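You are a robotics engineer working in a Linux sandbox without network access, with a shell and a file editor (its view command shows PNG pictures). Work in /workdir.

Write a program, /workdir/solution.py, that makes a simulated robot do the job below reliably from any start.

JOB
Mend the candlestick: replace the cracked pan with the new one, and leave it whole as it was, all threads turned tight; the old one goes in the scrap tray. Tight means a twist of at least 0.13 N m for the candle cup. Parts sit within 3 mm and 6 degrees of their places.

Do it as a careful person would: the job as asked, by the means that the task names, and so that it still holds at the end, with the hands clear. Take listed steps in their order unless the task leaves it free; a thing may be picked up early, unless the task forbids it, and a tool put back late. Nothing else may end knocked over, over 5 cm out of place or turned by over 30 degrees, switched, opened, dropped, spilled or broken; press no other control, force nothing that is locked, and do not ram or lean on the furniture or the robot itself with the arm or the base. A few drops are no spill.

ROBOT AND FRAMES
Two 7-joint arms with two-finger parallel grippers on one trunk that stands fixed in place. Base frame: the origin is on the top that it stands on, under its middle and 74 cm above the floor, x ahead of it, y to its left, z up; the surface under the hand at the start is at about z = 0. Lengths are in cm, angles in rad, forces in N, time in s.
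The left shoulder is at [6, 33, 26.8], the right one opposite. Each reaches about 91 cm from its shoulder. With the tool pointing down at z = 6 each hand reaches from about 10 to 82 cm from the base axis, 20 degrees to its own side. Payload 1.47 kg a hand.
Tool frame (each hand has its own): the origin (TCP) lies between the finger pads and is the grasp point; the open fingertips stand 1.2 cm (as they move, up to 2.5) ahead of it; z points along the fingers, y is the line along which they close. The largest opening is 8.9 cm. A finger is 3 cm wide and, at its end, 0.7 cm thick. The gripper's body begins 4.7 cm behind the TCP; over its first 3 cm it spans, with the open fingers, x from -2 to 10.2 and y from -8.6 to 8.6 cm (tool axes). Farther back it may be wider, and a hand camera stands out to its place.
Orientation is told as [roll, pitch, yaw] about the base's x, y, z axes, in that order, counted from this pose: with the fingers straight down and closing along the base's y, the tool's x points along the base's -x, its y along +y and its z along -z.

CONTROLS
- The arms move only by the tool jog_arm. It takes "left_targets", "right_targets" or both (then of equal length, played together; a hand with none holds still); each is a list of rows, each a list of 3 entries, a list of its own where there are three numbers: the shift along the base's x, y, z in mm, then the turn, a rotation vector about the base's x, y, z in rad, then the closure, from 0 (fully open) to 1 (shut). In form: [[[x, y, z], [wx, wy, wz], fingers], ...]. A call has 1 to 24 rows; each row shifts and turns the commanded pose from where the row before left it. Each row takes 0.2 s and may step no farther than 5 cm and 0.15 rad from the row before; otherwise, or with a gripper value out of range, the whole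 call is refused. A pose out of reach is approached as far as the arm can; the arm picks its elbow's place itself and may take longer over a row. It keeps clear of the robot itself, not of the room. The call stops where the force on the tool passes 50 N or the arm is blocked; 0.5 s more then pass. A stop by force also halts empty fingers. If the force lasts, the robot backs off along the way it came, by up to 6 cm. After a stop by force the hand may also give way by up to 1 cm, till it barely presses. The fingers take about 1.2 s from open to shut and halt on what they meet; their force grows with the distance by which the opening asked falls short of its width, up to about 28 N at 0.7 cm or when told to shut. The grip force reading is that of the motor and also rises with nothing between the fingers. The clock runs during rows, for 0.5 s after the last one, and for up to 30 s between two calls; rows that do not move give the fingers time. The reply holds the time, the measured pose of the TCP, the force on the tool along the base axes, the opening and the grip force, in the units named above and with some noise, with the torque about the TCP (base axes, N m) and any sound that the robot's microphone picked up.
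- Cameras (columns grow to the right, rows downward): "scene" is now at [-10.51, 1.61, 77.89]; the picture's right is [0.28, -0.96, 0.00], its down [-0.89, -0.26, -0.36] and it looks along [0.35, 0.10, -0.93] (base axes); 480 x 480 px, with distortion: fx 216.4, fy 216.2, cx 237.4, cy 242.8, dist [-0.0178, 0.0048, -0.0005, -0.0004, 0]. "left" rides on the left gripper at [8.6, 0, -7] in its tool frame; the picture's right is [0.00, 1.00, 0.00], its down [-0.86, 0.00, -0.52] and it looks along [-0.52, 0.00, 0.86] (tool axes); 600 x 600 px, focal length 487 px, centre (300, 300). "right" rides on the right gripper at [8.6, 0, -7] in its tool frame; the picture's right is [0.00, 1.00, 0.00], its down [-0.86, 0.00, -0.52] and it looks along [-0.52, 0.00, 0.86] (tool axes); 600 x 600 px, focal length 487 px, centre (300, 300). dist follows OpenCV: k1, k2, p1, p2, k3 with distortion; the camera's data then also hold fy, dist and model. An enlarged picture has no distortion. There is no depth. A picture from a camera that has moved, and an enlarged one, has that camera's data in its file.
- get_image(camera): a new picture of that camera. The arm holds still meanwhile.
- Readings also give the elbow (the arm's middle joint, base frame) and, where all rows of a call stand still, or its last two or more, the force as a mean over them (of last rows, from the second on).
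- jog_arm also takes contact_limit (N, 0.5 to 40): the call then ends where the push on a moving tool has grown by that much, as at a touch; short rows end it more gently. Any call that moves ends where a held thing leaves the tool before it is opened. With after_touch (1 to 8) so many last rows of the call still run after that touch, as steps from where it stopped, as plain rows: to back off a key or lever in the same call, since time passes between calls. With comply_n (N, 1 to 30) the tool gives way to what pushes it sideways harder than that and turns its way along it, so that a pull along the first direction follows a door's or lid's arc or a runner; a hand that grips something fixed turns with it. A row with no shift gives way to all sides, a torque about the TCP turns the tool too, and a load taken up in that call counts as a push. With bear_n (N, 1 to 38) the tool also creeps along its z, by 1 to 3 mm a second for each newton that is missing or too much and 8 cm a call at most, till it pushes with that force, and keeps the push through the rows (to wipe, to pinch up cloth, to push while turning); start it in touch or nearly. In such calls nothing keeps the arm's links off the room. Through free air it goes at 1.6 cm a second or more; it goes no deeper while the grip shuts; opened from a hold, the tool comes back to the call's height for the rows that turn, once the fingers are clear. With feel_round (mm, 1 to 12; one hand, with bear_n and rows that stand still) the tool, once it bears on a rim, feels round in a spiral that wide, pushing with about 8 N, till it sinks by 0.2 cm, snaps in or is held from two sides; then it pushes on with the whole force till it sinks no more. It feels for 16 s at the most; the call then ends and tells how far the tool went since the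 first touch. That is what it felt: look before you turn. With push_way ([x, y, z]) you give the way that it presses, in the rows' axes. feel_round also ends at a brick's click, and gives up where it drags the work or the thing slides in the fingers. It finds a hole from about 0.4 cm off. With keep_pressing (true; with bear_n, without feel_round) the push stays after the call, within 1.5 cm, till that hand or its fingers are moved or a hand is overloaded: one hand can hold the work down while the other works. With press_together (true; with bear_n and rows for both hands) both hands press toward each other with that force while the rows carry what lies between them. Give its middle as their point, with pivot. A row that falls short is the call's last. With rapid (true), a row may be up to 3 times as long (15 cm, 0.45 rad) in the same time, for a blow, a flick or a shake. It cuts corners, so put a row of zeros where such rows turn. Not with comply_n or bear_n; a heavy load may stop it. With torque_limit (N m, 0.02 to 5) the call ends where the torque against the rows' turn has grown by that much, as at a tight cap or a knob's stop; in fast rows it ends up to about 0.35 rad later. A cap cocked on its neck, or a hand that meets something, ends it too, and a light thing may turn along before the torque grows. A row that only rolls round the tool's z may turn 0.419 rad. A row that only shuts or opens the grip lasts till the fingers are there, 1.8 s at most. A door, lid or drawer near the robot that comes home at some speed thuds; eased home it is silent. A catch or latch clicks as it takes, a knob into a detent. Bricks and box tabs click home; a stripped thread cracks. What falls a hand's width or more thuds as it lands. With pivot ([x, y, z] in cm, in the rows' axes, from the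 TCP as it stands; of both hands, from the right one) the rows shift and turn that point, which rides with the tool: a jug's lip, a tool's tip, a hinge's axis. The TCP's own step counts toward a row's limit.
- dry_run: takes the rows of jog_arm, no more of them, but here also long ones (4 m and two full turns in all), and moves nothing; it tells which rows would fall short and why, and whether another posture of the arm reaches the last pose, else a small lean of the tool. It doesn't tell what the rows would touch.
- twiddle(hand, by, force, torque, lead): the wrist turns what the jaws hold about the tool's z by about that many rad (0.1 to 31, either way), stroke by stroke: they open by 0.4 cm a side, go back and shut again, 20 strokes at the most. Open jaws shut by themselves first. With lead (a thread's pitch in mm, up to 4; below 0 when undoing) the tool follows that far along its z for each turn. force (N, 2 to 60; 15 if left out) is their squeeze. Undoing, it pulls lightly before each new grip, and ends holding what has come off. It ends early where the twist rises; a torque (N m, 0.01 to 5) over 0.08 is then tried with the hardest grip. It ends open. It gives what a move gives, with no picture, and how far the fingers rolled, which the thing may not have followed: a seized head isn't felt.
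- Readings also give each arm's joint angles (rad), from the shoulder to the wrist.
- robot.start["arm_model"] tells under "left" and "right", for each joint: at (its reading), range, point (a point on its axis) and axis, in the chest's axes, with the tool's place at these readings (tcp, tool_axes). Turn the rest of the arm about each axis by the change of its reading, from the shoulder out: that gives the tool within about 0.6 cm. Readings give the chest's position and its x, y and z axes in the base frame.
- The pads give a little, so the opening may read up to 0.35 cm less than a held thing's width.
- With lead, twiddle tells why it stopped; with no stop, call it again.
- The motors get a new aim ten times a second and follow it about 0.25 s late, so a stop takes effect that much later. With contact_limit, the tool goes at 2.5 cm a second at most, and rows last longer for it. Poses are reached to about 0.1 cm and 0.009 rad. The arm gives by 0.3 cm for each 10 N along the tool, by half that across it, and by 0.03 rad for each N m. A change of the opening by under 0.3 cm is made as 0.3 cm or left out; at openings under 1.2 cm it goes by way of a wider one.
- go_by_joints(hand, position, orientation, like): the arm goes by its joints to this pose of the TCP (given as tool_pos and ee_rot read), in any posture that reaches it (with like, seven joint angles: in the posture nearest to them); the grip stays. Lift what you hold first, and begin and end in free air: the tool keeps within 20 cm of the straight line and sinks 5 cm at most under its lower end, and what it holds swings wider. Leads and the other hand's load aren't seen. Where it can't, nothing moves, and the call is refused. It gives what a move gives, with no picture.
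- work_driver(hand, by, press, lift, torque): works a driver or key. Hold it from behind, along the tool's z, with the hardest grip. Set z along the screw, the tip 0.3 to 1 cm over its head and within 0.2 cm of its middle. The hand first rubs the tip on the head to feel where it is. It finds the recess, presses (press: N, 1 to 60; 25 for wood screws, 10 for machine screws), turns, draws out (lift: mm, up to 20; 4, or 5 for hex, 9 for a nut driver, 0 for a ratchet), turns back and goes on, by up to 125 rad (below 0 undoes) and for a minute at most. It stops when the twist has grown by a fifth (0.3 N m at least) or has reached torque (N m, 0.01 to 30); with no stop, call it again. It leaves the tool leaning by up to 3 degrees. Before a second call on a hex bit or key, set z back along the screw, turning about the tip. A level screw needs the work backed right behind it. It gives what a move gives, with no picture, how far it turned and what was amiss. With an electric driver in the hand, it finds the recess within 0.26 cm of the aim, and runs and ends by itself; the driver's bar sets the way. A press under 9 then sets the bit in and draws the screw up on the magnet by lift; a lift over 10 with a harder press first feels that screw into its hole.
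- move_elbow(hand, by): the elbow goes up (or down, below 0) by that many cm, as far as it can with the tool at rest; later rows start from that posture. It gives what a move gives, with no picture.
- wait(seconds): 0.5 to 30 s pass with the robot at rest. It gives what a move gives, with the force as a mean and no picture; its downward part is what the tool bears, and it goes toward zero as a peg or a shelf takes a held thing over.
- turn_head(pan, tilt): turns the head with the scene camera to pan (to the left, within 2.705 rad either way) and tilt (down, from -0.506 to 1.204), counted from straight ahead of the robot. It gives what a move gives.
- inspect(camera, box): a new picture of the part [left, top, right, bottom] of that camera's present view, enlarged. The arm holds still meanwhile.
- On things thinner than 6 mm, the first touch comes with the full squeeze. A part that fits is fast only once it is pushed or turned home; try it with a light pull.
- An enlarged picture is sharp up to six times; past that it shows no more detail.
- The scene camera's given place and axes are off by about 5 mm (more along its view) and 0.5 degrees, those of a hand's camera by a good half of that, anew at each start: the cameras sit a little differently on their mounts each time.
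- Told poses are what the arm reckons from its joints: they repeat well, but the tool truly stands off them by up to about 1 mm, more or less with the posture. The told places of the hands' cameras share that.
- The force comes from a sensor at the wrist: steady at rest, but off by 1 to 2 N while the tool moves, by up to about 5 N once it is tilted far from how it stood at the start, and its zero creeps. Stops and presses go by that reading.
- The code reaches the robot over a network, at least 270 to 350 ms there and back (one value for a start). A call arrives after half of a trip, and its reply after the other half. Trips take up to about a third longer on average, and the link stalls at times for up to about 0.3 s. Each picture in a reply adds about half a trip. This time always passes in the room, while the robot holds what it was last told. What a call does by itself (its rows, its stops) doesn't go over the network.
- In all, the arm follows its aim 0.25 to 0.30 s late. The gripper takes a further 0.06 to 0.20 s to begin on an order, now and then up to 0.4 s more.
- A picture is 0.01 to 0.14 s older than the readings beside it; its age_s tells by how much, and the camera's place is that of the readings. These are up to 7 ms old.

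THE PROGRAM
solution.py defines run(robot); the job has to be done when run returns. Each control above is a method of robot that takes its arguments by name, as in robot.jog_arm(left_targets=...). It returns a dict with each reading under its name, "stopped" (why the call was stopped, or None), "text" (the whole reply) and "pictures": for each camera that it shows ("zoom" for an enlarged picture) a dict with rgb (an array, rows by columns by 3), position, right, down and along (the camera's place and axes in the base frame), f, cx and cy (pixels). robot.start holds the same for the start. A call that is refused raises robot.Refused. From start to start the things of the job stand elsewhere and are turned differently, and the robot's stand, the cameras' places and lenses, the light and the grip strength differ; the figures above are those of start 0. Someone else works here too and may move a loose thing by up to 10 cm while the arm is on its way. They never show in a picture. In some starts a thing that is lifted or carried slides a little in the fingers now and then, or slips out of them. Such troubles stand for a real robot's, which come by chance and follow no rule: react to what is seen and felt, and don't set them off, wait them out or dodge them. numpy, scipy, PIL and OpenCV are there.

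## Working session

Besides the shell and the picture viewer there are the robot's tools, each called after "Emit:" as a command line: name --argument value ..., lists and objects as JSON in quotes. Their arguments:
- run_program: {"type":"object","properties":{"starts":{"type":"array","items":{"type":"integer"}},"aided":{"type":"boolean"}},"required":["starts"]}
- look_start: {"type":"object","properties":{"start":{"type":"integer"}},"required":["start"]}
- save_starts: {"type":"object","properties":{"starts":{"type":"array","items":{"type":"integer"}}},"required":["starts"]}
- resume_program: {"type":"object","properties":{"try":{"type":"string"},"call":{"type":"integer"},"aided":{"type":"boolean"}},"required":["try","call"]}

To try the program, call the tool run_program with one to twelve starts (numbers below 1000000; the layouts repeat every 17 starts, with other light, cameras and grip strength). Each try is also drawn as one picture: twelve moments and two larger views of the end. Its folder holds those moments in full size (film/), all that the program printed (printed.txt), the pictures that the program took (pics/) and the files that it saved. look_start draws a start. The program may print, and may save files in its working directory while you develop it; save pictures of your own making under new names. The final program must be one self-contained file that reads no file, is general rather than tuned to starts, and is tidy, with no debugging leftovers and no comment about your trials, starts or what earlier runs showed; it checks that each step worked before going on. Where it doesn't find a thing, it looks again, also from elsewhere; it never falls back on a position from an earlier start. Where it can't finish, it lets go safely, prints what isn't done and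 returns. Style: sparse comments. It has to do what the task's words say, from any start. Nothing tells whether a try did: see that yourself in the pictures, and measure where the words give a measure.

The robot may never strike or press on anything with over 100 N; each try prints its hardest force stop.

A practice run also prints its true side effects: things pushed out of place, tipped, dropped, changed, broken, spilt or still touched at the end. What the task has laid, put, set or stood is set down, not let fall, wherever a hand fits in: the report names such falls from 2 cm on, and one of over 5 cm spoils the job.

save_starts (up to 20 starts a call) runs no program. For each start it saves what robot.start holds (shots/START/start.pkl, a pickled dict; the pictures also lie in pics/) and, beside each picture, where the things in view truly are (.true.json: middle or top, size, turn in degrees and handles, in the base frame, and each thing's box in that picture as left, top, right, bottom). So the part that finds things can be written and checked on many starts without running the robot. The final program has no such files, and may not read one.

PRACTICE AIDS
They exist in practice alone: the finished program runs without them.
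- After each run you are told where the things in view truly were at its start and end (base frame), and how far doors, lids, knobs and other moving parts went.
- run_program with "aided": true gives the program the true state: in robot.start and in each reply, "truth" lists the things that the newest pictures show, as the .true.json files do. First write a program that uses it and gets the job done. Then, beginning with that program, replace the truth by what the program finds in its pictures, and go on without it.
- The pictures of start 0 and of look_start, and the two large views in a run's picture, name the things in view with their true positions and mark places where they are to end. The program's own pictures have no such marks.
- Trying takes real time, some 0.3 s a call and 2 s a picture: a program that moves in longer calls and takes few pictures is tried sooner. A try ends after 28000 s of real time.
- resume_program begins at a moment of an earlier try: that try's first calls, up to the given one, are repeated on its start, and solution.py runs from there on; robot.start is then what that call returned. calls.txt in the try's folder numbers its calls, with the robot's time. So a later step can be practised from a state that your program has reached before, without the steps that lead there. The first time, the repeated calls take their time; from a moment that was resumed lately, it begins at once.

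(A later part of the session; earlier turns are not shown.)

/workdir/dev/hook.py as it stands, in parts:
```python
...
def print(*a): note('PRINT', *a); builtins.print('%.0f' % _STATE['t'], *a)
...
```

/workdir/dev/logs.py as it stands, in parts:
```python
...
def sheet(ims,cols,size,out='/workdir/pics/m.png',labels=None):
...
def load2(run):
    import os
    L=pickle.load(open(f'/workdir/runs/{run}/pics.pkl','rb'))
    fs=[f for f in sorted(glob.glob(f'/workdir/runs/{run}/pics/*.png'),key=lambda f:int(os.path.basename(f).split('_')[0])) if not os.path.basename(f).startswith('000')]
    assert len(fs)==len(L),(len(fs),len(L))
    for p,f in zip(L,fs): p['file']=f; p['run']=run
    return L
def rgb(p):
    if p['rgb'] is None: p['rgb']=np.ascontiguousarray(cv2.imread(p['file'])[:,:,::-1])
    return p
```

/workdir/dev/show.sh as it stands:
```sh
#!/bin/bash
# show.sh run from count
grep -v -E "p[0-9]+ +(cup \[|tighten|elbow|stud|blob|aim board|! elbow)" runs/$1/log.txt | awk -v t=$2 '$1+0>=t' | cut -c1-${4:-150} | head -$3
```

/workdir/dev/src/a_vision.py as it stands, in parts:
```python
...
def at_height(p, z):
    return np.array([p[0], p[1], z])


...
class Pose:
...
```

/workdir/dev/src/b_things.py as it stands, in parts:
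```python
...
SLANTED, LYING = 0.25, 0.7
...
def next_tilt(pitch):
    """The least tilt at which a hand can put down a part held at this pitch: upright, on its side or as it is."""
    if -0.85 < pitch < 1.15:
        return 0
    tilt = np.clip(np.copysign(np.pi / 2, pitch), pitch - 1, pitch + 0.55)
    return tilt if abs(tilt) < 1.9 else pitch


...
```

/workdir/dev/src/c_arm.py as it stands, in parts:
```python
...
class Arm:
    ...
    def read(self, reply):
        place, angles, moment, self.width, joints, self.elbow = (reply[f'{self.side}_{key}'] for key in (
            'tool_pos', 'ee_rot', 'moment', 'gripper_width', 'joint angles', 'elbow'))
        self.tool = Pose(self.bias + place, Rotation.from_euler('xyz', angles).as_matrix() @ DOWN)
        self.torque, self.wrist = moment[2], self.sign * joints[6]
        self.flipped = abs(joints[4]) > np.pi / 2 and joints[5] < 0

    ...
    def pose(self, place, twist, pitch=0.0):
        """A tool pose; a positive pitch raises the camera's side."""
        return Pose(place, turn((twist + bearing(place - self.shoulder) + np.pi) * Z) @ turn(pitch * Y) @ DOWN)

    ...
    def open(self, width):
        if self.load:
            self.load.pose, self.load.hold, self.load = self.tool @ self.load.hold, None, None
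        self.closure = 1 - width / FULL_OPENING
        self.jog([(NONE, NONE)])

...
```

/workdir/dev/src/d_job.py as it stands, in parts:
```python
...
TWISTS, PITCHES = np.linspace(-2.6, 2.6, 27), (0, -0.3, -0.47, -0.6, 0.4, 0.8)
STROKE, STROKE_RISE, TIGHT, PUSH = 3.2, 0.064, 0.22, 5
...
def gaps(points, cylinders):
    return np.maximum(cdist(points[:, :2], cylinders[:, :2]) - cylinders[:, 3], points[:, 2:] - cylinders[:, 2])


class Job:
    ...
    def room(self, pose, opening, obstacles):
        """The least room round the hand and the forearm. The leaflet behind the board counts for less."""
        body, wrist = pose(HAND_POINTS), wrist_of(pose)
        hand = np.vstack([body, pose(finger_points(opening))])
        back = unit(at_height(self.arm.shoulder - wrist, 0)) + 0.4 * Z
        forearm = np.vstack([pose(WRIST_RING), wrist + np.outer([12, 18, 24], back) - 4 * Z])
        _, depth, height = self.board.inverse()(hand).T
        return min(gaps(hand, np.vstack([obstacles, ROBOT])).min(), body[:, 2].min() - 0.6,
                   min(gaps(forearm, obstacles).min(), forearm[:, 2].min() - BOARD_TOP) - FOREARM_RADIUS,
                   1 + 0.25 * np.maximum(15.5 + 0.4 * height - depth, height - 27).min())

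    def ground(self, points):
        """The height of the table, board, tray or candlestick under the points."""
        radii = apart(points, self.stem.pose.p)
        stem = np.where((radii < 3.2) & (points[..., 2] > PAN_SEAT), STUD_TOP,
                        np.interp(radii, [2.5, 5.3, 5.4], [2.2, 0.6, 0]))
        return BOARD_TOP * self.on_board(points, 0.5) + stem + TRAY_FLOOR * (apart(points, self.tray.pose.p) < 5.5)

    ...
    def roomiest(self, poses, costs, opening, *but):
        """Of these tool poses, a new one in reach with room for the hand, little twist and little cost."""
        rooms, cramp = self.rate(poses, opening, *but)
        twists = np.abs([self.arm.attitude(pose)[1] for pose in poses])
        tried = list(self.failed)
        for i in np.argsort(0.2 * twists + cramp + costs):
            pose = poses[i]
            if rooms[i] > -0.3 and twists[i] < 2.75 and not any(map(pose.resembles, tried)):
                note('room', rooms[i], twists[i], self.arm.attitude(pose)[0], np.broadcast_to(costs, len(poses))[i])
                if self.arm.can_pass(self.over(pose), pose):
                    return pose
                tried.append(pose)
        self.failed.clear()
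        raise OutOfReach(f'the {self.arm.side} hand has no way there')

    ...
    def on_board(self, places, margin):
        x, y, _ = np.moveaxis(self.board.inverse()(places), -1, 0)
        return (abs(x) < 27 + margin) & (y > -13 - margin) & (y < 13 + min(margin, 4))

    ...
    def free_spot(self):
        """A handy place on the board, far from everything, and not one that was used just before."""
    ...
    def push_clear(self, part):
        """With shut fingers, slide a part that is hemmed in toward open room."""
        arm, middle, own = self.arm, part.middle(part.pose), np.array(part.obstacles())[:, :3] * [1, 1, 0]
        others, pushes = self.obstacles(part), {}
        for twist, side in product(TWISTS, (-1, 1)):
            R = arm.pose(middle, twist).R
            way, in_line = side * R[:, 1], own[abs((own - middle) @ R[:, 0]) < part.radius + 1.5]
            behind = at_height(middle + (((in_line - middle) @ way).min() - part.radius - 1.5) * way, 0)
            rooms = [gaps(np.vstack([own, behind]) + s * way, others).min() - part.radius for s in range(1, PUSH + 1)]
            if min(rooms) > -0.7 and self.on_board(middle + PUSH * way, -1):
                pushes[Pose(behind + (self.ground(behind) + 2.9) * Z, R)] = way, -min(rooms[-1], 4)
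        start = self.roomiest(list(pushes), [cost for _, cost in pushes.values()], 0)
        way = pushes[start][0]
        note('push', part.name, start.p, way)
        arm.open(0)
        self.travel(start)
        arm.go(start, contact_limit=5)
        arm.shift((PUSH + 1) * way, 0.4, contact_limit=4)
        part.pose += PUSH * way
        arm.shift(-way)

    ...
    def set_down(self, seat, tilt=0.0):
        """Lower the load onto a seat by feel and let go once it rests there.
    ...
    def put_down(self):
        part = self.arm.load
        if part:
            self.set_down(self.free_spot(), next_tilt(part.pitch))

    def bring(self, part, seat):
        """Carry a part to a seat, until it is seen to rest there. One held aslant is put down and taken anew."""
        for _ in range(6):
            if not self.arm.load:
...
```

```bash
cd /workdir && dev/show.sh 046_start146 690 400 130 | grep -v -E "holds|held|aim" | awk '$1<960 || $1>1215' | head -50
```

```text
 695.8 c47 p17 examine candle cup [ 33.85 -13.33   2.39] 91.538 0.650 [-0.55 -2.23  1.49]
 695.8 c47 p17 room -0.265 2.321 [-0.58  0.14  0.  ] 3.716
 723.5 c53 p18 reach candle cup [0.03 0.14 0.05] 0.606 [0.   0.01 0.06]
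 726.2 c54 p18 PRINT The hand met something on its way.
 737.1 c61 p21 examine candle cup [ 33.82 -13.34   2.37] 91.348 0.660 [-0.03 -0.01 -0.03]
 737.1 c61 p21 room -0.223 0.812 [ 0.46 -0.11  0.  ] 7.085
 759.0 c66 p22 reach candle cup [-0.01 -0.07  0.12] 0.618 [-0.11 -0.05 -0.05]
 761.9 c67 p22 PRINT The hand met something on its way.
 772.5 c74 p25 examine candle cup [ 33.81 -13.35   2.45] 91.783 0.640 [-0.01 -0.01  0.09]
 772.5 c74 p25 room -0.231 0.774 [-0.62  0.29  0.  ] 6.376
 796.5 c79 p26 reach candle cup [0.11 0.03 0.01] 0.708 [ 0.04  0.04 -0.01]
 799.7 c80 p26 PRINT The hand met something on its way.
 810.5 c87 p29 examine candle cup [ 33.79 -13.32   2.27] 90.829 0.689 [-0.02  0.02 -0.18]
 810.5 c87 p29 room 0.011 1.162 [ 0. -0.  0.] 0.041
 810.5 c88 p29 push candle cup [33.32 -6.27  3.8 ] [ 0.2  -0.98  0.  ]
 847.3 c100 p32 examine candle cup [ 37.27 -16.66   2.27] 89.638 0.709 [2.49 1.57 0.  ]
 847.3 c100 p32 room -0.150 0.030 [-0.41 -0.18  0.  ] 6.241
 871.5 c105 p33 reach candle cup [0.05 0.06 0.13] 0.716 [0.   0.   0.04]
 874.5 c107 p34 reach candle cup [0.04 0.06 0.07] 0.735 [ 0.2  -0.07  0.09]
 887.3 c113 p35 room 2.551 0.611 [-0.12 -0.43  0.  ] -3.842
 907.4 c118 p36 lowered candle cup True -0.063 [ 0.12  0.04 -0.06] -1.571
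 921.8 c127 p39 examine candle cup [42.3  -7.69  2.23] 90.562 0.575 [-0.05  0.13 -0.13]
 921.8 c127 p39 room 1.730 0.605 [-0.22 -0.77  0.  ] 3.406
 950.5 c135 p40 reach candle cup [-0.03  0.07  0.1 ] 0.682 [-0.   -0.1   0.04]
 953.7 c137 p41 reach candle cup [-0.01  0.1   0.11] 0.614 [-0.03  0.03  0.05]
1222.0 c264 p73 DONE screw_cup_on
1230.6 c271 p76 examine candle [37.85 13.24  1.91] 90.574 0.789 [-3.45 -4.86  1.01]
1230.6 c271 p76 room 1.070 1.705 [-0.65  0.42  0.  ] 6.766
1250.3 c277 p77 reach candle [ 0.09  0.05 -0.08] 0.469 [-0.08  0.03 -0.01]
1253.0 c279 p78 reach candle [0.09 0.04 0.09] 0.415 [ 0.05 -0.05  0.02]
1263.6 c285 p79 PRINT The left hand has no way there.
1263.6 c285 p79 PRINT The left hand has no way there.
1263.6 c285 p79 PRINT The left hand has no way there.
1263.6 c285 p79 PRINT The left hand has no way there.
1263.6 c285 p79 PRINT The left hand has no way there.
1263.6 c285 p79 PRINT The left hand has no way there.
1263.6 c285 p79 PRINT The left hand has no way there.
1263.6 c285 p79 PRINT The left hand has no way there.
1263.6 c285 p79 PRINT The left hand has no way there.
1263.6 c285 p79 PRINT The left hand has no way there.
1263.6 c285 p79 PRINT The left hand has no way there.
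1263.6 c285 p79 PRINT The left hand has no way there.
1263.6 c285 p79 PRINT While clearing away: the left hand has no way there.
1266.1 c286 p79 PRINT Not done: put candle in.
1266.1 c286 p79 END cpu 41.593
```

```bash
cd /workdir && cat dev/t_plan.py; python - <<'EOF'
import sys; sys.path.insert(0,'dev')
from logs import *
L=load2('046_start146')
P=[L[i-1] for i in (76,77,78,79)]
print(P[2]['last']['left_tool_pos'],P[2]['last']['left_ee_rot'])
sheet([np.clip(rgb(p)['rgb']*(110/rgb(p)['rgb'].mean()),0,255).astype('uint8') for p in P],4,320,labels=[p['run'][-3:]+' '+str(p['last']['time_s']) for p in P])
EOF
```

```text
import sys,json,pickle,collections; sys.path[:0]=['dev']
from multiprocessing import Pool
import os; os.environ['OMP_NUM_THREADS']='1'
from tl import S
import numpy as np
np.set_printoptions(suppress=True,precision=2,linewidth=200)
H=[]
class R: pass
class Planned(Exception): pass
B={}
def board(n,r):
    if n not in B: B[n]=S.find_board(S.View(r.start['pictures']['scene'],np.zeros(6)),S.MIDDLE,14,18)[0]
    return B[n]
def make(n,stage):
    r=R(); r.start=pickle.load(open(f'shots/{n}/start.pkl','rb')); J=S.Job(r)
    T={}
    for c in 'left','right','scene':
        for t in json.load(open(f'shots/{n}/pics/000_{c}.true.json'))['things']:
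            if 'centre' in t: T[t['name']]=t
            elif 'top' in t: T.setdefault(t['name'],dict(t,centre=t['top']))
    P=lambda k:S.Pose(S.at_height(T[k]['centre'],.9),S.turn(np.radians(T[k]['yaw'])*S.Z))
    J.board=P('candlestick project board') if 'candlestick project board' in T else board(n,r); J.stem.pose=S.Pose(P('candlestick stem').p); J.tray.pose=P('scrap tray'); J.block.pose=S.Pose(J.board(S.BLOCK_ON_BOARD),J.board.R)
    J.tray.lost=J.block.lost=False
    J.old_pan.pose=J.tray.pose.raised(.4); J.new_pan.pose=J.stem.pose.raised(S.PAN_SEAT); J.cup.pose=J.stem.pose.raised(S.CUP_SEAT); J.candle.pose=S.Pose(J.block.pose.p)
    if stage!='candle':
        J.new_pan.pose=S.Pose(P('new pan').p) if stage!='cup' else J.new_pan.pose
        J.cup.pose=S.Pose(J.free_spot().place)
    for a in J.arms:
        a.can_pass=(lambda a:lambda *ps:all(19<np.linalg.norm(S.wrist_of(p)-a.shoulder)<70 for p in ps))(a)
    def travel(p): raise Planned(p)
    J.travel=travel
    return J
def trial(arg):
    n,stage,seed=arg; rng=np.random.default_rng([n,seed]); J=make(n,stage)
    part={'candle':J.candle,'cup':J.cup,'pan':J.new_pan}[stage]
    while 1:
        p=J.stem.pose.p+rng.normal(size=3)*[9,14,0]
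        tilt={'candle':np.pi/2,'cup':rng.choice([np.pi/2,np.pi/2,np.pi]),'pan':np.pi}[stage]
        part.pose=part.resting(p,tilt,S.heading(np.array(rng.uniform(0,6.3))))
        ob=np.array(part.obstacles())
        if not J.on_board(p,-1) or S.apart(ob[:,:3],J.stem.pose.p).min()<5.2+part.radius: continue
        x,y,_=abs(J.tray.pose.inverse()(p))
        if x<6.5 and y<5.5: continue
        if S.gaps(ob[:,:3]*[1,1,0]+[0,0,1],np.vstack([J.obstacles(part),S.ROBOT])).min()>part.radius: break
    log=[f'{n} {stage} {seed} at {p} ax {part.pose.axis}']; cycles=fails=0
    while cycles<12 and fails<12:
        try:
            pts=(part.middle(part.pose),J.stem.pose.p); J.arm=max(J.arms,key=lambda a:[a.reaches(q) for q in pts])
            if not J.arm.load:
                g=J.best_grasp(part); J.arm.tool=g; J.arm.carry(part); log.append(f' {J.arm.side} pitch {part.pitch:.2f}'); H.append(round(float(part.pose.inverse()(g((0,0,1.2)))[2])))
            if abs(part.pitch)<=S.SLANTED: return cycles,fails,log
            t=S.next_tilt(part.pitch)
            try: J.put_down()
            except Planned as e:
                po=e.args[0]@part.hold; part.pose=part.resting(part.middle(po),abs(t),S.unit(S.at_height(po.axis,0)) if t else S.X)
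                if stage=='pan' and t: part.pose=part.resting(part.middle(po),0 if abs(t)<1.9 else np.pi)
                part.hold=J.arm.load=None; cycles+=1; log.append(f'  tilt {t:.2f} -> {part.pose.p} {part.pose.axis}')
        except S.OutOfReach:
            fails+=1; J.arms.reverse(); log.append(' no way'+(' (loaded)' if J.arm.load else ''))
            if J.arm.load and fails>3: break
    return 99,fails,log
def ok(n):
    try: make(n,'candle'); return True
    except KeyError: return False
if __name__=='__main__':
    GOOD=list(filter(ok,range(17)))
    for stage in sys.argv[2:]:
        with Pool(os.cpu_count()) as p: res=p.map(trial,[(n,stage,s) for n in GOOD for s in range(int(sys.argv[1]))])
        print(stage,sorted(collections.Counter(r[0] for r in res).items()))
        bad=[r for r in res if r[0]>3]
        pickle.dump(bad,open(f'/tmp/bad_{stage}.pkl','wb'))
        print(' no way at first',sum(r[2][1]==' no way' and r[0]==99 and len(set(r[2][1:]))==1 for r in res),'loaded',sum(' no way (loaded)' in r[2] for r in res))
        for r in [r for r in bad if len(set(r[2][1:]))>1][:2]: print('\n'.join(r[2][:8]))
[39.44, 15.33, 3.97] [-0.045, 0.776, 0.928]
```

View /workdir/pics/m.png

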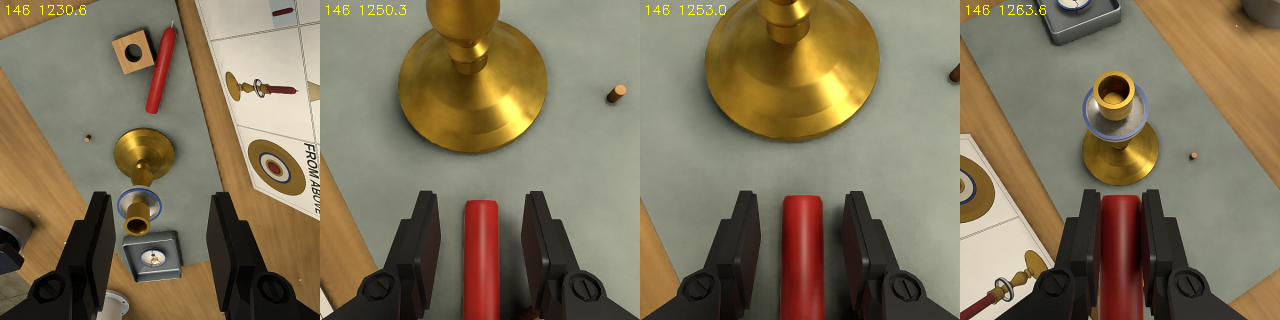

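```bash
cd /workdir && python - <<'EOF'
def sub(p,a,b):
    s=open(p).read(); assert s.count(a)==1,(p,a,s.count(a)); open(p,'w').write(s.replace(a,b))
B,C,D='dev/src/b_things.py','dev/src/c_arm.py','dev/src/d_job.py'
sub(D,"""        if part:
            self.set_down(self.free_spot(), next_tilt(part.pitch))
""","""        if part:
            try:
                self.set_down(self.free_spot(), next_tilt(part.pitch))
            except OutOfReach:
                self.set_down(self.free_spot(), np.copysign(np.pi / 2, part.pitch) * (abs(part.pitch) > LYING))
""")
sub(D,"1 + 0.25 * np.maximum(15.5","1.2 + 0.25 * np.maximum(15.5")
sub(D,"if rooms[i] > -0.3 and","if rooms[i] > -0.1 and")
s=open(D).read()
old=s[s.index("        for twist, side in product(TWISTS, (-1, 1)):"):s.index("        start = self.roomiest(list(pushes)")]
new='''        for twist, side, aside in product(TWISTS, (-1, 1), (0, -1, 1)):
            R = arm.pose(middle, twist).R
            way, in_line = side * R[:, 1], own[abs((own - middle) @ R[:, 0]) < part.radius + 1.5]
            behind = at_height(middle + (((in_line - middle) @ way).min() - part.radius - 1.5) * way, 0) + aside * R[:, 0]
            path = np.outer(np.arange(1, PUSH + 1), way)
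            rooms = [gaps(own + step, others).min() - part.radius for step in path]
            if min(rooms) > -0.7 and gaps(behind + path, others).min() > 1.7 and self.on_board(middle + path[-1], -1):
                pushes[Pose(behind + (self.ground(behind) + 2.9) * Z, R)] = way, abs(aside) - min(rooms[-1], 4)
'''
open(D,'w').write(s.replace(old,new))
EOF
python dev/build.py x_resume; time python dev/t_plan.py 12 candle cup pan
```

```text
1471 linesTraceback (most recent call last):
  File "/workdir/dev/t_plan.py", line 66, in <module>
    GOOD=list(filter(ok,range(17)))
  File "/workdir/dev/t_plan.py", line 63, in ok
    try: make(n,'candle'); return True
         ~~~~^^^^^^^^^^^^
  File "/workdir/dev/t_plan.py", line 15, in make
    r=R(); r.start=pickle.load(open(f'shots/{n}/start.pkl','rb')); J=S.Job(r)
                                                                     ~~~~~^^^
  File "sol", line 926, in __init__
AttributeError: 'R' object has no attribute 'Refused'

real	0m0.426s
user	0m0.379s
sys	0m0.036s
```

Emit:
resume_program --try "040_start146" --call 353 --aided true

```text
start 146: the program ran to its end; ended at 1563 s after 430 calls; force stops 0; side effects: none; picture: runs/049_start146/film.png
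truly, at the start (base frame, cm): candlestick stem middle [33.8, 6.1, 7.6], turned -47.0 degrees; new pan middle [18.7, 1.6, 1.5], turned -37.0 degrees; red candle middle [33.8, 6.1, 21.0], turned -47.0 degrees; candle cup middle [33.8, 6.1, 15.3], turned -47.0 degrees; cracked pan middle [33.8, 6.1, 13.4], turned -47.0 degrees; scrap tray top [27.1, -15.5, 1.3], turned -93.0 degrees; candlestick leaflet middle [58.7, 13.2, 13.3], turned -87.0 degrees; scrap tray middle [27.1, -15.5, 2.2], turned -93.0 degrees; candlestick project board middle [32.0, 2.3, 1.5], turned -93.0 degrees
truly, at the end (base frame, cm): candlestick stem middle [33.8, 5.9, 7.6], turned -48.0 degrees; new pan middle [33.7, 5.9, 13.4], turned 67.0 degrees; red candle middle [33.7, 5.9, 21.0], turned 114.0 degrees; candle cup middle [33.8, 5.9, 15.3], turned 169.0 degrees; cracked pan middle [27.1, -15.3, 2.0], turned -35.0 degrees; scrap tray top [27.1, -15.5, 1.3], turned -93.0 degrees; candlestick project board middle [32.0, 2.3, 1.5], turned -93.0 degrees; candlestick leaflet middle [58.7, 13.2, 13.3], turned -87.0 degrees
692 The left hand has no way there.
719 The right hand has no way there.
747 The left hand has no way there.
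818 The right hand has no way there.
845 The left hand has no way there.
870 The right hand has no way there.
963 The hand met something on its way.
1432 The candle has moved.
1563 The candlestick is mended.
```

```bash
cd /workdir && sed -i 's/^class R: pass/class R: Refused=KeyError/' dev/t_plan.py && dev/show.sh 049_start146 690 400 130 | grep -v -E "holds|held|aim|reach" | awk '$1<1010 || $1>1330' | head -50; time python dev/t_plan.py 12 candle cup pan
```

```text
 692.2 c47 p17 examine candle cup [ 33.85 -13.35   2.39] 91.680 0.636 [-0.55 -2.25  1.49]
 692.2 c47 p17 PRINT The left hand has no way there.
 719.4 c59 p20 examine candle cup [ 33.85 -13.43   2.21] 90.755 0.656 [ 0.   -0.09 -0.18]
 719.4 c59 p20 PRINT The right hand has no way there.
 747.1 c72 p23 examine candle cup [ 33.84 -13.34   2.4 ] 91.523 0.669 [-0.01  0.09  0.19]
 747.1 c72 p23 PRINT The left hand has no way there.
 775.2 c84 p26 examine candle cup [ 33.83 -13.43   2.29] 90.837 0.668 [-0.01 -0.09 -0.11]
 775.2 c84 p26 room 0.001 0.508 [ 0. -0.  0.] 0.034
 775.2 c85 p26 push candle cup [34.08 -6.25  3.8 ] [ 0.25 -0.97  0.  ]
 818.2 c99 p29 examine candle cup [ 35.45 -17.27   2.31] 91.351 0.659 [0.37 1.   0.03]
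 818.2 c99 p29 PRINT The right hand has no way there.
 845.4 c110 p32 examine candle cup [ 35.42 -17.17   2.3 ] 90.257 0.631 [-0.03  0.1  -0.01]
 845.4 c110 p32 PRINT The left hand has no way there.
 870.5 c121 p35 examine candle cup [ 35.45 -17.28   2.28] 90.749 0.626 [ 0.03 -0.11 -0.03]
 870.5 c121 p35 PRINT The right hand has no way there.
 899.2 c134 p38 examine candle cup [ 35.43 -17.17   2.39] 90.189 0.655 [-0.02  0.12  0.12]
 899.2 c134 p38 room 0.019 1.164 [ 0. -0.  0.] -2.316
 899.2 c135 p38 push candle cup [34.57 -9.88  3.8 ] [ 0.18 -0.98  0.  ]
 935.9 c147 p41 examine candle cup [ 36.41 -20.72   2.27] 88.547 0.752 [ 0.09  1.37 -0.12]
 935.9 c147 p41 room 0.027 0.337 [-0.51  0.03  0.  ] 6.453
 962.6 c153 p42 PRINT The hand met something on its way.
 973.8 c160 p45 examine candle cup [ 36.42 -20.73   2.31] 91.471 0.747 [ 0.01 -0.02  0.04]
 973.8 c160 p45 room -0.061 0.341 [-0.26  0.16  0.  ] 7.386
1337.5 c320 p86 DONE screw_cup_on
1346.1 c327 p89 examine candle [37.86 13.24  1.86] 90.726 0.816 [-3.44 -4.86  0.96]
1346.1 c327 p89 room 1.089 1.697 [-0.66  0.45  0.  ] 6.688
1379.0 c341 p92 room 2.602 2.553 [ 0.77 -0.05  0.  ] -3.932
1403.2 c348 p93 lowered candle True -0.069 [-0.   -0.01 -0.07] -1.571
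1417.3 c357 p96 examine candle [24.65  3.07  1.93] 90.649 0.822 [-0.   -0.04  0.13]
1417.3 c357 p96 room 1.593 0.537 [ 0.44  0.01 -0.  ] 4.983
1431.9 c362 p97 PRINT The candle has moved.
1442.5 c369 p100 examine candle [24.65  3.07  1.96] 90.543 0.812 [-0.    0.    0.03]
1442.5 c369 p100 room 1.639 2.573 [ 0.77 -0.03  0.  ] 4.770
1470.8 c382 p103 room 1.564 0.968 [ 0.76 -0.23  0.  ] 0
1491.3 c388 p104 lowered candle True 0.059 [-0.01  0.06  0.06] 0
1506.5 c398 p107 examine candle [40.06 -7.28  1.07] 0.164 0.753 [-0.04 -0.07  0.11]
1506.5 c398 p107 room 2.810 0.400 [ 0. -0.  0.] 0.033
1532.0 c411 p110 room 5.462 0.001 [ 0.  0. -0.] 0
1545.2 c420 p113 lowered candle True 0.071 [-0.01  0.03  0.07] 0.000
1560.7 c429 p116 examine candle [33.65  5.91 15.19] 0.067 0.747 [-0.04 -0.04 -0.07]
1560.7 c429 p116 DONE put_candle_in
1563.0 c430 p116 PRINT The candlestick is mended.
1563.0 c430 p116 END cpu 80.671
candle [(1, 123), (2, 78), (3, 2), (99, 1)]
 no way at first 1 loaded 0
cup [(1, 46), (2, 107), (3, 40), (99, 11)]
 no way at first 11 loaded 1
pan [(1, 203), (2, 1)]
 no way at first 0 loaded 0
real	2m59.953s
user	5m48.959s
sys	0m0.470s
```

```bash
cd /workdir && ls dev dev/src && wc -l dev/src/* && cat dev/build.py && cat dev/src/d_job.py
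```

```text
dev:
aided1.py
base.py
build.py
fk.py
geo.py
geomfit.py
geomfit2.py
hook.py
logs.py
mont.py
show.sh
sol_017.py
src
src_021
src_bak1
t_candle.py
t_candle2.py
t_candle3.py
t_candle4.py
t_candle5.py
t_foot.py
t_foot2.py
t_hand.py
t_held.py
t_inpan.py
t_leaf.py
t_plan.py
t_scene.py
tl.py
v1.py
x_drop.py
x_flip.py
x_foot.py
x_hand.py
x_resume.py
x_slip.py

dev/src:
a_vision.py
b_things.py
c_arm.py
d_job.py
  425 dev/src/a_vision.py
  279 dev/src/b_things.py
  186 dev/src/c_arm.py
  512 dev/src/d_job.py
 1402 total
import sys,glob,re
s=''.join(open(f).read() for f in sorted(glob.glob('/workdir/dev/src/*.py')))
if 'final' in sys.argv: s=''.join(l for l in s.splitlines(True) if not l.strip().startswith('note('))
else:
    for extra in sys.argv[1:]: s+='\n\n'+open(f'/workdir/dev/{extra}.py').read()
    s+=open('/workdir/dev/hook.py').read()
open('/workdir/solution.py','w').write(s); compile(s,'solution.py','exec'); print(len(s.splitlines()),'lines')


MIDDLE = np.array([29.0, 0, 0])
TWISTS, PITCHES = np.linspace(-2.6, 2.6, 27), (0, -0.3, -0.47, -0.6, 0.4, 0.8)
STROKE, STROKE_RISE, TIGHT, PUSH = 3.2, 0.064, 0.22, 5
NUDGES = [NONE, NONE, NONE, *0.12 * circle(4), *0.22 * circle(6)]
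# The mast and the shoulders as upright cylinders: (x, y, top, radius).
ROBOT = np.array([[0, 0, 80, 6], [6, 33, 45, 12], [6, -33, 45, 12]])
# The gripper's body, the wrist and the camera, as boxes in the tool's frame.
HAND = [((-2.5, -5.2, -7.5), (2.5, 5.2, -4.6)), ((-4.6, -5.2, -11), (3.2, 5.2, -7.5)),
        ((-4.6, -4.5, -22), (3.8, 4.5, -11)), ((-5, -5, -31), (5, 5, -22)), ((3, -1.5, -11), (10.5, 1.5, -6))]
HAND_POINTS = np.array([p for box in HAND for p in product(*np.linspace(*box, 6).T)])
# A finger's outline and the way that its tip shuts, as (distance from its pad, place along the tool).
FINGER = [(-0.9, 2.3), (-0.45, 2.3), (0, 2.3), (0.35, 2.3), (0.7, 2.3), (0, 1.4), (0.8, 1.4),
          (1.5, 0.5), (1.5, -0.7), (1.5, -2), (3, -3.5), (4.6, -5.5)]
# The forearm ends somewhere on this ring round the wrist.
WRIST_RING, FOREARM_RADIUS = 7.6 * circle(16) - WRIST_LENGTH * Z, 4.5


def finger_points(opening):
    return [(x, side * (opening / 2 + out), z) for x in np.linspace(-1.5, 1.5, 5) for side in (-1, 1)
            for out, z in FINGER]


def gaps(points, cylinders):
    return np.maximum(cdist(points[:, :2], cylinders[:, :2]) - cylinders[:, 3], points[:, 2:] - cylinders[:, 2])


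class Job:
    def __init__(self, robot):
        self.robot, self.arms = robot, [Arm(robot, 'left'), Arm(robot, 'right')]
        self.arm, self.board, self.failed, self.spots = self.arms[0], None, [], []
        self.parts = [Pan('cracked pan'), Pan('new pan'), Cup('candle cup'), Candle('candle')]
        self.old_pan, self.new_pan, self.cup, self.candle = self.parts
        self.stem, self.block, self.tray = Stem(self.parts), Block(), Tray()
        self.troubles = Mishap, robot.Refused, ValueError

    # Moving about

    def stack(self):
        return [self.stem] + [part for part in self.parts if part.mounted]

    def obstacles(self, *but):
        rows = [[*self.board(np.add(PEG_ON_BOARD, 1.3 * Z)), 0.5]]
        for thing in self.stem, self.block, self.tray, *self.parts:
            if thing not in but and thing is not self.arm.load:
                rows += thing.obstacles()
        return np.array(rows)

    def room(self, pose, opening, obstacles):
        """The least room round the hand and the forearm. The leaflet behind the board counts for less."""
        body, wrist = pose(HAND_POINTS), wrist_of(pose)
        hand = np.vstack([body, pose(finger_points(opening))])
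        back = unit(at_height(self.arm.shoulder - wrist, 0)) + 0.4 * Z
        forearm = np.vstack([pose(WRIST_RING), wrist + np.outer([12, 18, 24], back) - 4 * Z])
        _, depth, height = self.board.inverse()(hand).T
        return min(gaps(hand, np.vstack([obstacles, ROBOT])).min(), body[:, 2].min() - 0.6,
                   min(gaps(forearm, obstacles).min(), forearm[:, 2].min() - BOARD_TOP) - FOREARM_RADIUS,
                   1.2 + 0.25 * np.maximum(15.5 + 0.4 * height - depth, height - 27).min())

    def ground(self, points):
        """The height of the table, board, tray or candlestick under the points."""
        radii = apart(points, self.stem.pose.p)
        stem = np.where((radii < 3.2) & (points[..., 2] > PAN_SEAT), STUD_TOP,
                        np.interp(radii, [2.5, 5.3, 5.4], [2.2, 0.6, 0]))
        return BOARD_TOP * self.on_board(points, 0.5) + stem + TRAY_FLOOR * (apart(points, self.tray.pose.p) < 5.5)

    def rate(self, poses, opening, *but):
        """For each tool pose, the room that the hand has, and a cost that grows as hand or arm gets cramped."""
        obstacles = self.obstacles(*but)
        rooms = np.array([self.room(pose, opening, obstacles) for pose in poses])
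        spans = np.array([np.linalg.norm(wrist_of(pose) - self.arm.shoulder) for pose in poses])
        return rooms, 0.25 * (30 - spans).clip(0) + 0.5 * (spans - FARTHEST + 3).clip(0) - 4 * np.tanh(rooms)

    def roomiest(self, poses, costs, opening, *but):
        """Of these tool poses, a new one in reach with room for the hand, little twist and little cost."""
        rooms, cramp = self.rate(poses, opening, *but)
        twists = np.abs([self.arm.attitude(pose)[1] for pose in poses])
        tried = list(self.failed)
        for i in np.argsort(0.2 * twists + cramp + costs):
            pose = poses[i]
            if rooms[i] > -0.1 and twists[i] < 2.75 and not any(map(pose.resembles, tried)):
                note('room', rooms[i], twists[i], self.arm.attitude(pose)[0], np.broadcast_to(costs, len(poses))[i])
                if self.arm.can_pass(self.over(pose), pose):
                    return pose
                tried.append(pose)
        self.failed.clear()
        raise OutOfReach(f'the {self.arm.side} hand has no way there')

    def cruise_height(self):
        if self.candle.mounted or self.candle.lost or not self.candle.pose:
            top = CANDLE_SEAT + self.candle.height + 0.3
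        else:
            top = THREAD_START + self.cup.height if self.cup.mounted or self.cup.lost else STUD_TOP
        hang = np.linalg.norm(self.arm.load.hold.p) if self.arm.load else 0
        return BOARD_TOP + top + 3 + max(hang, 2.5)

    def over(self, pose):
        return Pose(at_height(pose.p, self.cruise_height()), pose.R)

    def rise(self):
        if self.arm.tool.p[2] < self.cruise_height() - 0.5:
            self.arm.shift((self.cruise_height() - self.arm.tool.p[2]) * Z)

    def travel(self, pose):
        self.rise()
        self.arm.go(self.over(pose))

    def park(self, arm):
        rest = arm.pose(np.array([28, 54 * arm.sign, HIGH]), -0.8 * arm.sign)
        if apart(arm.tool.p, rest.p) > 1:
            if arm is self.arm:
                self.rise()
            arm.go(rest)

    def use(self, arm):
        if arm is not self.arm and not self.arm.load:
            self.park(self.arm)
            self.arm = arm

    # Finding things

    def scene_view(self):
        for arm in self.arms:
            self.park(arm)
        u, v = View(self.robot.start['pictures']['scene'], np.zeros(6)).project(MIDDLE).astype(int).tolist()
        reply = self.robot.inspect(camera='scene', box=[u - 105, v - 105, u + 105, v + 105])
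        return View(reply['pictures']['zoom'], np.zeros(6))

    def look_round(self, point):
        """Three views from over a point, each from another side."""
        arm = self.arm
        first = np.copysign(STROKE / 2, arm.twist)
        with suppress(OutOfReach):
            self.travel(arm.pose(arm.vantage(point), first))
        views = [arm.look()]
        for _ in range(2):
            arm.roll(-first)
            views.append(arm.look())
        return views

    def overviews(self):
        yield self.scene_view()
        for y in 0, 18, -18:
            yield from self.look_round(MIDDLE + y * Y)

    def on_board(self, places, margin):
        x, y, _ = np.moveaxis(self.board.inverse()(places), -1, 0)
        return (abs(x) < 27 + margin) & (y > -13 - margin) & (y < 13 + min(margin, 4))

    def search(self, thing, view, *patch):
        """Guesses from one view, leaving out what is known to be something else."""
        def allowed(places):
            free = self.on_board(places, 35)
            if thing is self.cup:
                free &= ~self.stem.covers(places, view.camera.p) & (apart(places, self.block.pose.p) > 3)
            for pan in self.old_pan, self.new_pan:
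                if isinstance(thing, Pan) and pan is not thing:
                    free &= apart(places, view.seen_at(pan.pose.p + Z, BOARD_TOP + 1.2)) > 4
            return free
        return thing.guesses(view, *patch, allowed)

    def guesses(self, thing):
        """Where a thing may be: where it was, where it belongs, close by, then anywhere on the table."""
        last = thing.pose
        yield last
        if thing in self.parts and (thing.mounted or thing.lost):
            self.locate(self.stem)
            yield self.stem.pose.raised(thing.seat)
        for view in self.look_round(last.p):
            yield from self.search(thing, view, last.p, 14, 14)
        for view in self.overviews():
            yield from self.search(thing, view, MIDDLE, 22, 44)
        for arm in self.arms:
            self.use(arm)
            for view in self.look_round(MIDDLE + 42 * arm.sign * Y):
                yield from self.search(thing, view, MIDDLE + 48 * arm.sign * Y, 22, 20)

    def examine(self, thing, guess, measure):
        """Measure a thing from over the guess; tells whether it is there."""
        for _ in range(3):
            pose, quality = measure(self.look_round(thing.middle(guess)), guess)
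            note('examine', thing.name, pose.p, np.degrees(pose.lean), quality, pose.p - guess.p)
            if quality < thing.enough:
                return False
            if apart(thing.middle(pose), thing.middle(guess)) < 2:
                thing.pose, thing.lost = pose, False
                return True
            guess = pose
        return False

    def locate(self, thing, *bound_for):
        """Find a thing with an arm that reaches it and, if it can, where it is bound for."""
        for guess in self.guesses(thing):
            points = (thing.middle(guess), *bound_for)
            self.use(max(self.arms, key=lambda arm: [arm.reaches(point) for point in points]))
            if self.examine(thing, guess, thing.measure):
                return
        raise NotFound(f'the {thing.name} is not to be seen')

    def survey(self):
        for view in self.overviews():
            self.board, score = find_board(view, MIDDLE, 14, 18)
            if score > 0.5:
                break
        else:
            raise NotFound('the board is not to be seen')
        self.block.pose = Pose(self.board(BLOCK_ON_BOARD), self.board.R)
        self.stem.pose = find_foot(view, MIDDLE, 22, 40, lambda p: self.on_board(p, 4))[0]
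        self.tray.pose = find_tray([view], MIDDLE, 22, 40, lambda p: self.on_board(p, 8))[0]
        self.new_pan.pose = find_pan(view, MIDDLE, 22, 40,
                                     lambda p: self.on_board(p, 8) & (apart(p, self.stem.pose.p) > 6))[0]
        for arm in reversed(self.arms):
            self.use(arm)
            if not any(self.examine(self.stem, guess, self.stem.calibrate) for guess in self.guesses(self.stem)):
                raise NotFound('the candlestick is not to be seen')
        for part in self.old_pan, self.cup, self.candle:
            part.pose = self.stem.pose.raised(part.seat)

    # Taking and placing

    def free_spot(self):
        """A handy place on the board, far from everything, and not one that was used just before."""
        obstacles = np.vstack([self.obstacles(), ROBOT])
        places = self.board(lattice(X, 22, Y, 8, 1).reshape(-1, 3))
        room = (apart(places[:, None], obstacles[:, :3]) - obstacles[:, 3] - 0.4 * obstacles[:, 2].clip(0, 15)).min(1)
        handy = (15 - abs(apart(places, self.arm.shoulder) - 45)).clip(None, 0)
        used = sum(apart(places, spot) < 4 for spot in self.spots[-3:])
        self.spots.append(places[np.argmax(room + handy - 5 * used)])
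        return Aside(Spot(self.spots[-1]), 0)

    def grasp(self, part, height, twist, pitch=0.0):
        """The tool pose that takes a part across its axis, with the fingertips clear of the ground."""
        point, axis = part.pose(height * Z), part.pose.axis
        pose = self.arm.pose(point, twist, pitch)
        if part.pose.lean > 0.15:
            across = pose.R[:, 1]
            pose = pose.turned(swing(across, across - (across @ axis) * axis), point)
        pose = pose @ Pose((0.4 * np.sign(pitch), 0, -PAD))
        tips = pose(list(product((-1.5, 1.5), np.array([-1, 1]) * (part.opening / 2 + 0.4), [part.tips])))
        return pose + max(0, np.max(self.ground(tips) + 0.15 - tips[:, 2])) * Z

    def best_grasp(self, part):
        """Deep and square to the part if there is room; else slanted, so that it can be stood up."""
        poses, costs = [], []
        for height, *way in product(part.grip_heights, TWISTS, PITCHES):
            pose = self.grasp(part, height, *way)
            hold = pose.inverse() @ part.pose
            pitch, (_, aside, shallow) = pitch_of(hold), hold(height * Z) - PAD * Z
            if shallow < 1.15 and abs(aside) < 0.4:
                poses.append(pose)
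                costs.append(3 * np.sqrt(abs(pitch)) + 1.3 * abs(next_tilt(pitch)) + 2 * shallow
                             + abs(pose.R[2, 1]) + 0.1 * (height - part.grip_height) ** 2)
        return self.roomiest(poses, costs, part.opening, *(self.stack() if part.mounted else [part]))

    def reach_for(self, part, grasp):
        """Bring the open fingers round a part, making sure that it is still there."""
        arm = self.arm
        self.rise()
        arm.open(part.opening)
        self.travel(grasp)
        above = Pose(at_height(grasp.p, max(row[2] for row in part.obstacles()) + 3.8), grasp.R)
        for pose in (above, grasp) if above.p[2] < arm.tool.p[2] - 2 else (grasp,):
            arm.go(pose, contact_limit=5)
            seen, quality = part.refine([arm.look()], part.pose)
            note('reach', part.name, seen.p - part.pose.p, quality, arm.tool.p - pose.p)
            if quality < 0.2 or apart(part.middle(seen), part.middle(part.pose)) > 0.6:
                raise Mishap(f'the {part.name} has moved')
        arm.go(grasp)

    def lift(self, part):
        """Draw a gripped part up, with less pull than the candlestick weighs; tells whether it came free."""
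        arm, start, rest = self.arm, self.arm.tool.p[2], part.pose
        arm.carry(part)
        for pull in 4, 6, 8:
            if not arm.shift((start + 1 - arm.tool.p[2]) * Z, 0.1, contact_limit=pull):
                arm.shift(2 * Z, 0.5)
                self.rise()
                arm.check_load()
                return True
            note('lift stopped', part.name, pull, arm.tool.p[2] - start)
        arm.shift((start - arm.tool.p[2]) * Z, 0.1, contact_limit=6)
        arm.open(part.release)
        part.pose = rest
        return False

    def push_clear(self, part):
        """With shut fingers, slide a part that is hemmed in toward open room."""
        arm, middle, own = self.arm, part.middle(part.pose), np.array(part.obstacles())[:, :3] * [1, 1, 0]
        others, pushes = self.obstacles(part), {}
        for twist, side, aside in product(TWISTS, (-1, 1), (0, -1, 1)):
            R = arm.pose(middle, twist).R
            way, in_line = side * R[:, 1], own[abs((own - middle) @ R[:, 0]) < part.radius + 1.5]
            behind = at_height(middle + (((in_line - middle) @ way).min() - part.radius - 1.5) * way, 0) + aside * R[:, 0]
            path = np.outer(np.arange(1, PUSH + 1), way)
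            rooms = [gaps(own + step, others).min() - part.radius for step in path]
            if min(rooms) > -0.7 and gaps(behind + path, others).min() > 1.7 and self.on_board(middle + path[-1], -1):
                pushes[Pose(behind + (self.ground(behind) + 2.9) * Z, R)] = way, abs(aside) - min(rooms[-1], 4)
        start = self.roomiest(list(pushes), [cost for _, cost in pushes.values()], 0)
        way = pushes[start][0]
        note('push', part.name, start.p, way)
        arm.open(0)
        self.travel(start)
        arm.go(start, contact_limit=5)
        arm.shift((PUSH + 1) * way, 0.4, contact_limit=4)
        part.pose += PUSH * way
        arm.shift(-way)

    def pick_up(self, part):
        part.misses += 1
        self.failed.append(self.best_grasp(part))
        self.reach_for(part, self.failed[-1])
        self.arm.grip(part)
        self.failed.clear()
        part.misses = 0
        if not self.lift(part):
            raise Mishap(f'the {part.name} does not come free')

    def set_down(self, seat, tilt=0.0):
        """Lower the load onto a seat by feel and let go once it rests there.

        A tilted one is laid so that there is room to take it again from over its top."""
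        arm, part, thing = self.arm, self.arm.load, seat.thing
        if thing.lost:
            self.locate(thing)

        def underside(tool):
            pose = tool @ part.hold
            return part.middle(pose) - part.half_height(tilt) * Z if tilt else pose.p

        def tool_at(twist, height=0.0):
            pose = arm.pose(seat.place, twist, part.pitch - tilt)
            return pose + (seat.place + height * Z - underside(pose))

        poses, costs = [tool_at(twist) for twist in TWISTS], 0
        if tilt:
            slants = [arm.pose(pose.p, twist, -0.6 if tilt > 0 else 0.8) for pose, twist in zip(poses, TWISTS)]
            costs = self.rate(slants, part.opening)[1]
        but = self.stack() if thing in self.stack() else []
        twist = TWISTS[poses.index(self.roomiest(poses, costs, part.release, *but))]
        self.travel(tool_at(twist))
        for nudge in NUDGES if seat.rim else NUDGES[:2]:
            arm.go(tool_at(twist, seat.rim + 2.5), contact_limit=5)
            pose, quality = thing.refine([arm.check_load()], thing.pose)
            note('aim', thing.name, pose.p - thing.pose.p, quality)
            if quality < 0.2 or apart(pose.p, thing.pose.p) > 0.6:
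                break
            thing.pose = Pose(at_height(pose.p, thing.pose.p[2]), thing.pose.R)
            for _ in range(2 if seat.rim else 0):
                arm.go(tool_at(twist, seat.rim + 0.5) + nudge, contact_limit=5)
                arm.look()
            touched = arm.shift((seat.place[2] - 2 - underside(arm.tool)[2]) * Z, 0.2, contact_limit=3)
            short = underside(arm.tool)[2] - seat.place[2]
            note('lowered', part.name, touched, short, underside(arm.tool) - seat.place, tilt)
            if touched and seat.fits(short):
                arm.open(part.opening if tilt else part.release)
                arm.shift(2 * Z, 0.5)
                self.rise()
                return
            if touched and seat.rim:
                arm.load_met(seat.place[2] + seat.rim)
            arm.shift((seat.rim + 1.5 - min(short, seat.rim)) * Z)
        thing.lost = True
        raise Mishap(f'the {thing.name} does not take the {part.name}')

    def put_down(self):
        part = self.arm.load
        if part:
            try:
                self.set_down(self.free_spot(), next_tilt(part.pitch))
            except OutOfReach:
                self.set_down(self.free_spot(), np.copysign(np.pi / 2, part.pitch) * (abs(part.pitch) > LYING))

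    def bring(self, part, seat):
        """Carry a part to a seat, until it is seen to rest there. One held aslant is put down and taken anew."""
        for _ in range(6):
            if not self.arm.load:
                if seat.thing.lost:
                    self.locate(seat.thing, part.pose.p)
                self.locate(part, seat.place)
                note('holds', part.name, part.pose.p - seat.place, np.degrees(part.pose.lean))
                if seat.holds(part):
                    return
                if part.misses > 2:
                    part.misses = 0
                    self.push_clear(part)
                    continue
                self.pick_up(part)
            if abs(part.pitch) > SLANTED:
                self.put_down()
            else:
                self.set_down(seat)
        raise Mishap(f'the {part.name} does not stay in its place')

    # The thread

    def grip_cup(self, twist):
        """With the open fingers round the cup: swing the wrist, centre on the cup from both sides and grip it.

        Gives the wrist's torque reading with empty fingers."""
        arm, cup = self.arm, self.cup
        views = [arm.look()]
        arm.roll(twist - arm.twist)
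        pose, quality = cup.refine(views + [arm.look()], cup.pose)
        note('cup', pose.p - self.stem.pose.p, np.degrees(pose.lean), quality, arm.torque)
        if quality < 0.3 or apart(pose.p, cup.pose.p) > 0.6:
            raise Mishap('the candle cup has moved')
        cup.pose = pose
        arm.go(self.grasp(cup, cup.grip_height, twist))
        idle = arm.torque
        arm.grip(cup)
        return idle

    def unscrew_cup(self):
        arm, cup = self.arm, self.cup
        self.reach_for(cup, self.grasp(cup, cup.grip_height, STROKE / 2))
        for stroke in range(16):
            self.grip_cup(-STROKE / 2)
            height = cup.pose.p[2] - BOARD_TOP
            stopped = arm.roll(STROKE, STROKE_RISE, torque_limit=1 if height < CUP_SEAT + 0.25 else 0.1)
            note('stroke', height, stopped, arm.twist, arm.torque)
            if not (stopped or height > THREAD_START - 0.04 or stroke > 8 or apart(cup.pose.p, self.stem.pose.p) > 0.6):
                arm.open(cup.release)
            elif self.lift(cup):
                return
        raise Mishap('the candle cup does not come off its thread')

    def tighten(self, idle):
        """Turn the gripped cup on in small steps, pressing the foot down; gives the twist that it took."""
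        arm, most, firm = self.arm, 0, 0
        arm.shift(-0.25 * Z)
        for _ in range(22):
            arm.jog([(NONE, -0.045 * Z)] + [(NONE, NONE)] * 3)
            note('tighten', arm.torque - idle, arm.width)
            most = max(most, arm.torque - idle)
            firm += arm.torque - idle > 0.12
            if most > TIGHT or firm > 9:
                break
        arm.shift(0.25 * Z)
        return most

    def screw_cup_down(self):
        arm, cup, idle = self.arm, self.cup, []
        self.reach_for(cup, self.grasp(cup, cup.grip_height, -STROKE / 2))
        for _ in range(20):
            idle.append(self.grip_cup(STROKE / 2))
            stopped = arm.roll(-STROKE, -STROKE_RISE, torque_limit=0.08)
            down = cup.pose.p[2] < BOARD_TOP + CUP_SEAT + 0.25
            twist = self.tighten(np.median(idle)) if stopped and down else 0
            arm.open(cup.release)
            if twist > 0.17:
                return
        raise Mishap('the candle cup does not come tight')

    # The steps

    def take_candle_out(self):
        self.bring(self.candle, Aside(self.block, 0, BLOCK_TOP))

    def take_cup_off(self):
        if not self.arm.load:
            self.locate(self.cup)
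            if self.cup.mounted and self.cup.pose.lean < 0.15:
                self.unscrew_cup()
        self.bring(self.cup, self.free_spot())

    def scrap_old_pan(self):
        self.bring(self.old_pan, InTray(self.tray, TRAY_FLOOR))

    def fit_new_pan(self):
        self.bring(self.new_pan, Seat(self.stem, PAN_SEAT, STUD_TOP - PAN_SEAT))

    def screw_cup_on(self):
        self.bring(self.cup, Seat(self.stem, THREAD_START, STUD_TOP - THREAD_START))
        self.screw_cup_down()

    def put_candle_in(self):
        depth = CANDLE_SEAT - CUP_SEAT
        self.bring(self.candle, Seat(self.cup, depth, self.cup.height - depth))

    def persist(self, step):
        """Do a step, starting it anew after each mishap; tells whether it got done."""
        patience, last = 12, None
        while patience > 0:
            try:
                if isinstance(last, OutOfReach):
                    self.put_down()
                    self.arms.reverse()
                step()
                return True
            except self.troubles as trouble:
                print(f'{trouble}'.capitalize() + '.')
                patience, last = patience - (4 if isinstance(trouble, NotFound) else 1), trouble
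        return False

    def mend(self):
        steps = [self.survey, self.take_candle_out, self.take_cup_off, self.scrap_old_pan,
                 self.fit_new_pan, self.screw_cup_on, self.put_candle_in]
        while steps and self.persist(steps[0]):
            note('DONE', steps[0].__name__)
            steps.pop(0)
        for action in self.put_down, self.rise, lambda: self.arm.shift(8 * Z):
            try:
                action()
            except self.troubles as trouble:
                print(f'While clearing away: {trouble}.')
        undone = ', '.join(step.__name__.replace('_', ' ') for step in steps)
        print(f'Not done: {undone}.' if steps else 'The candlestick is mended.')


def run(robot):
    Job(robot).mend()
```

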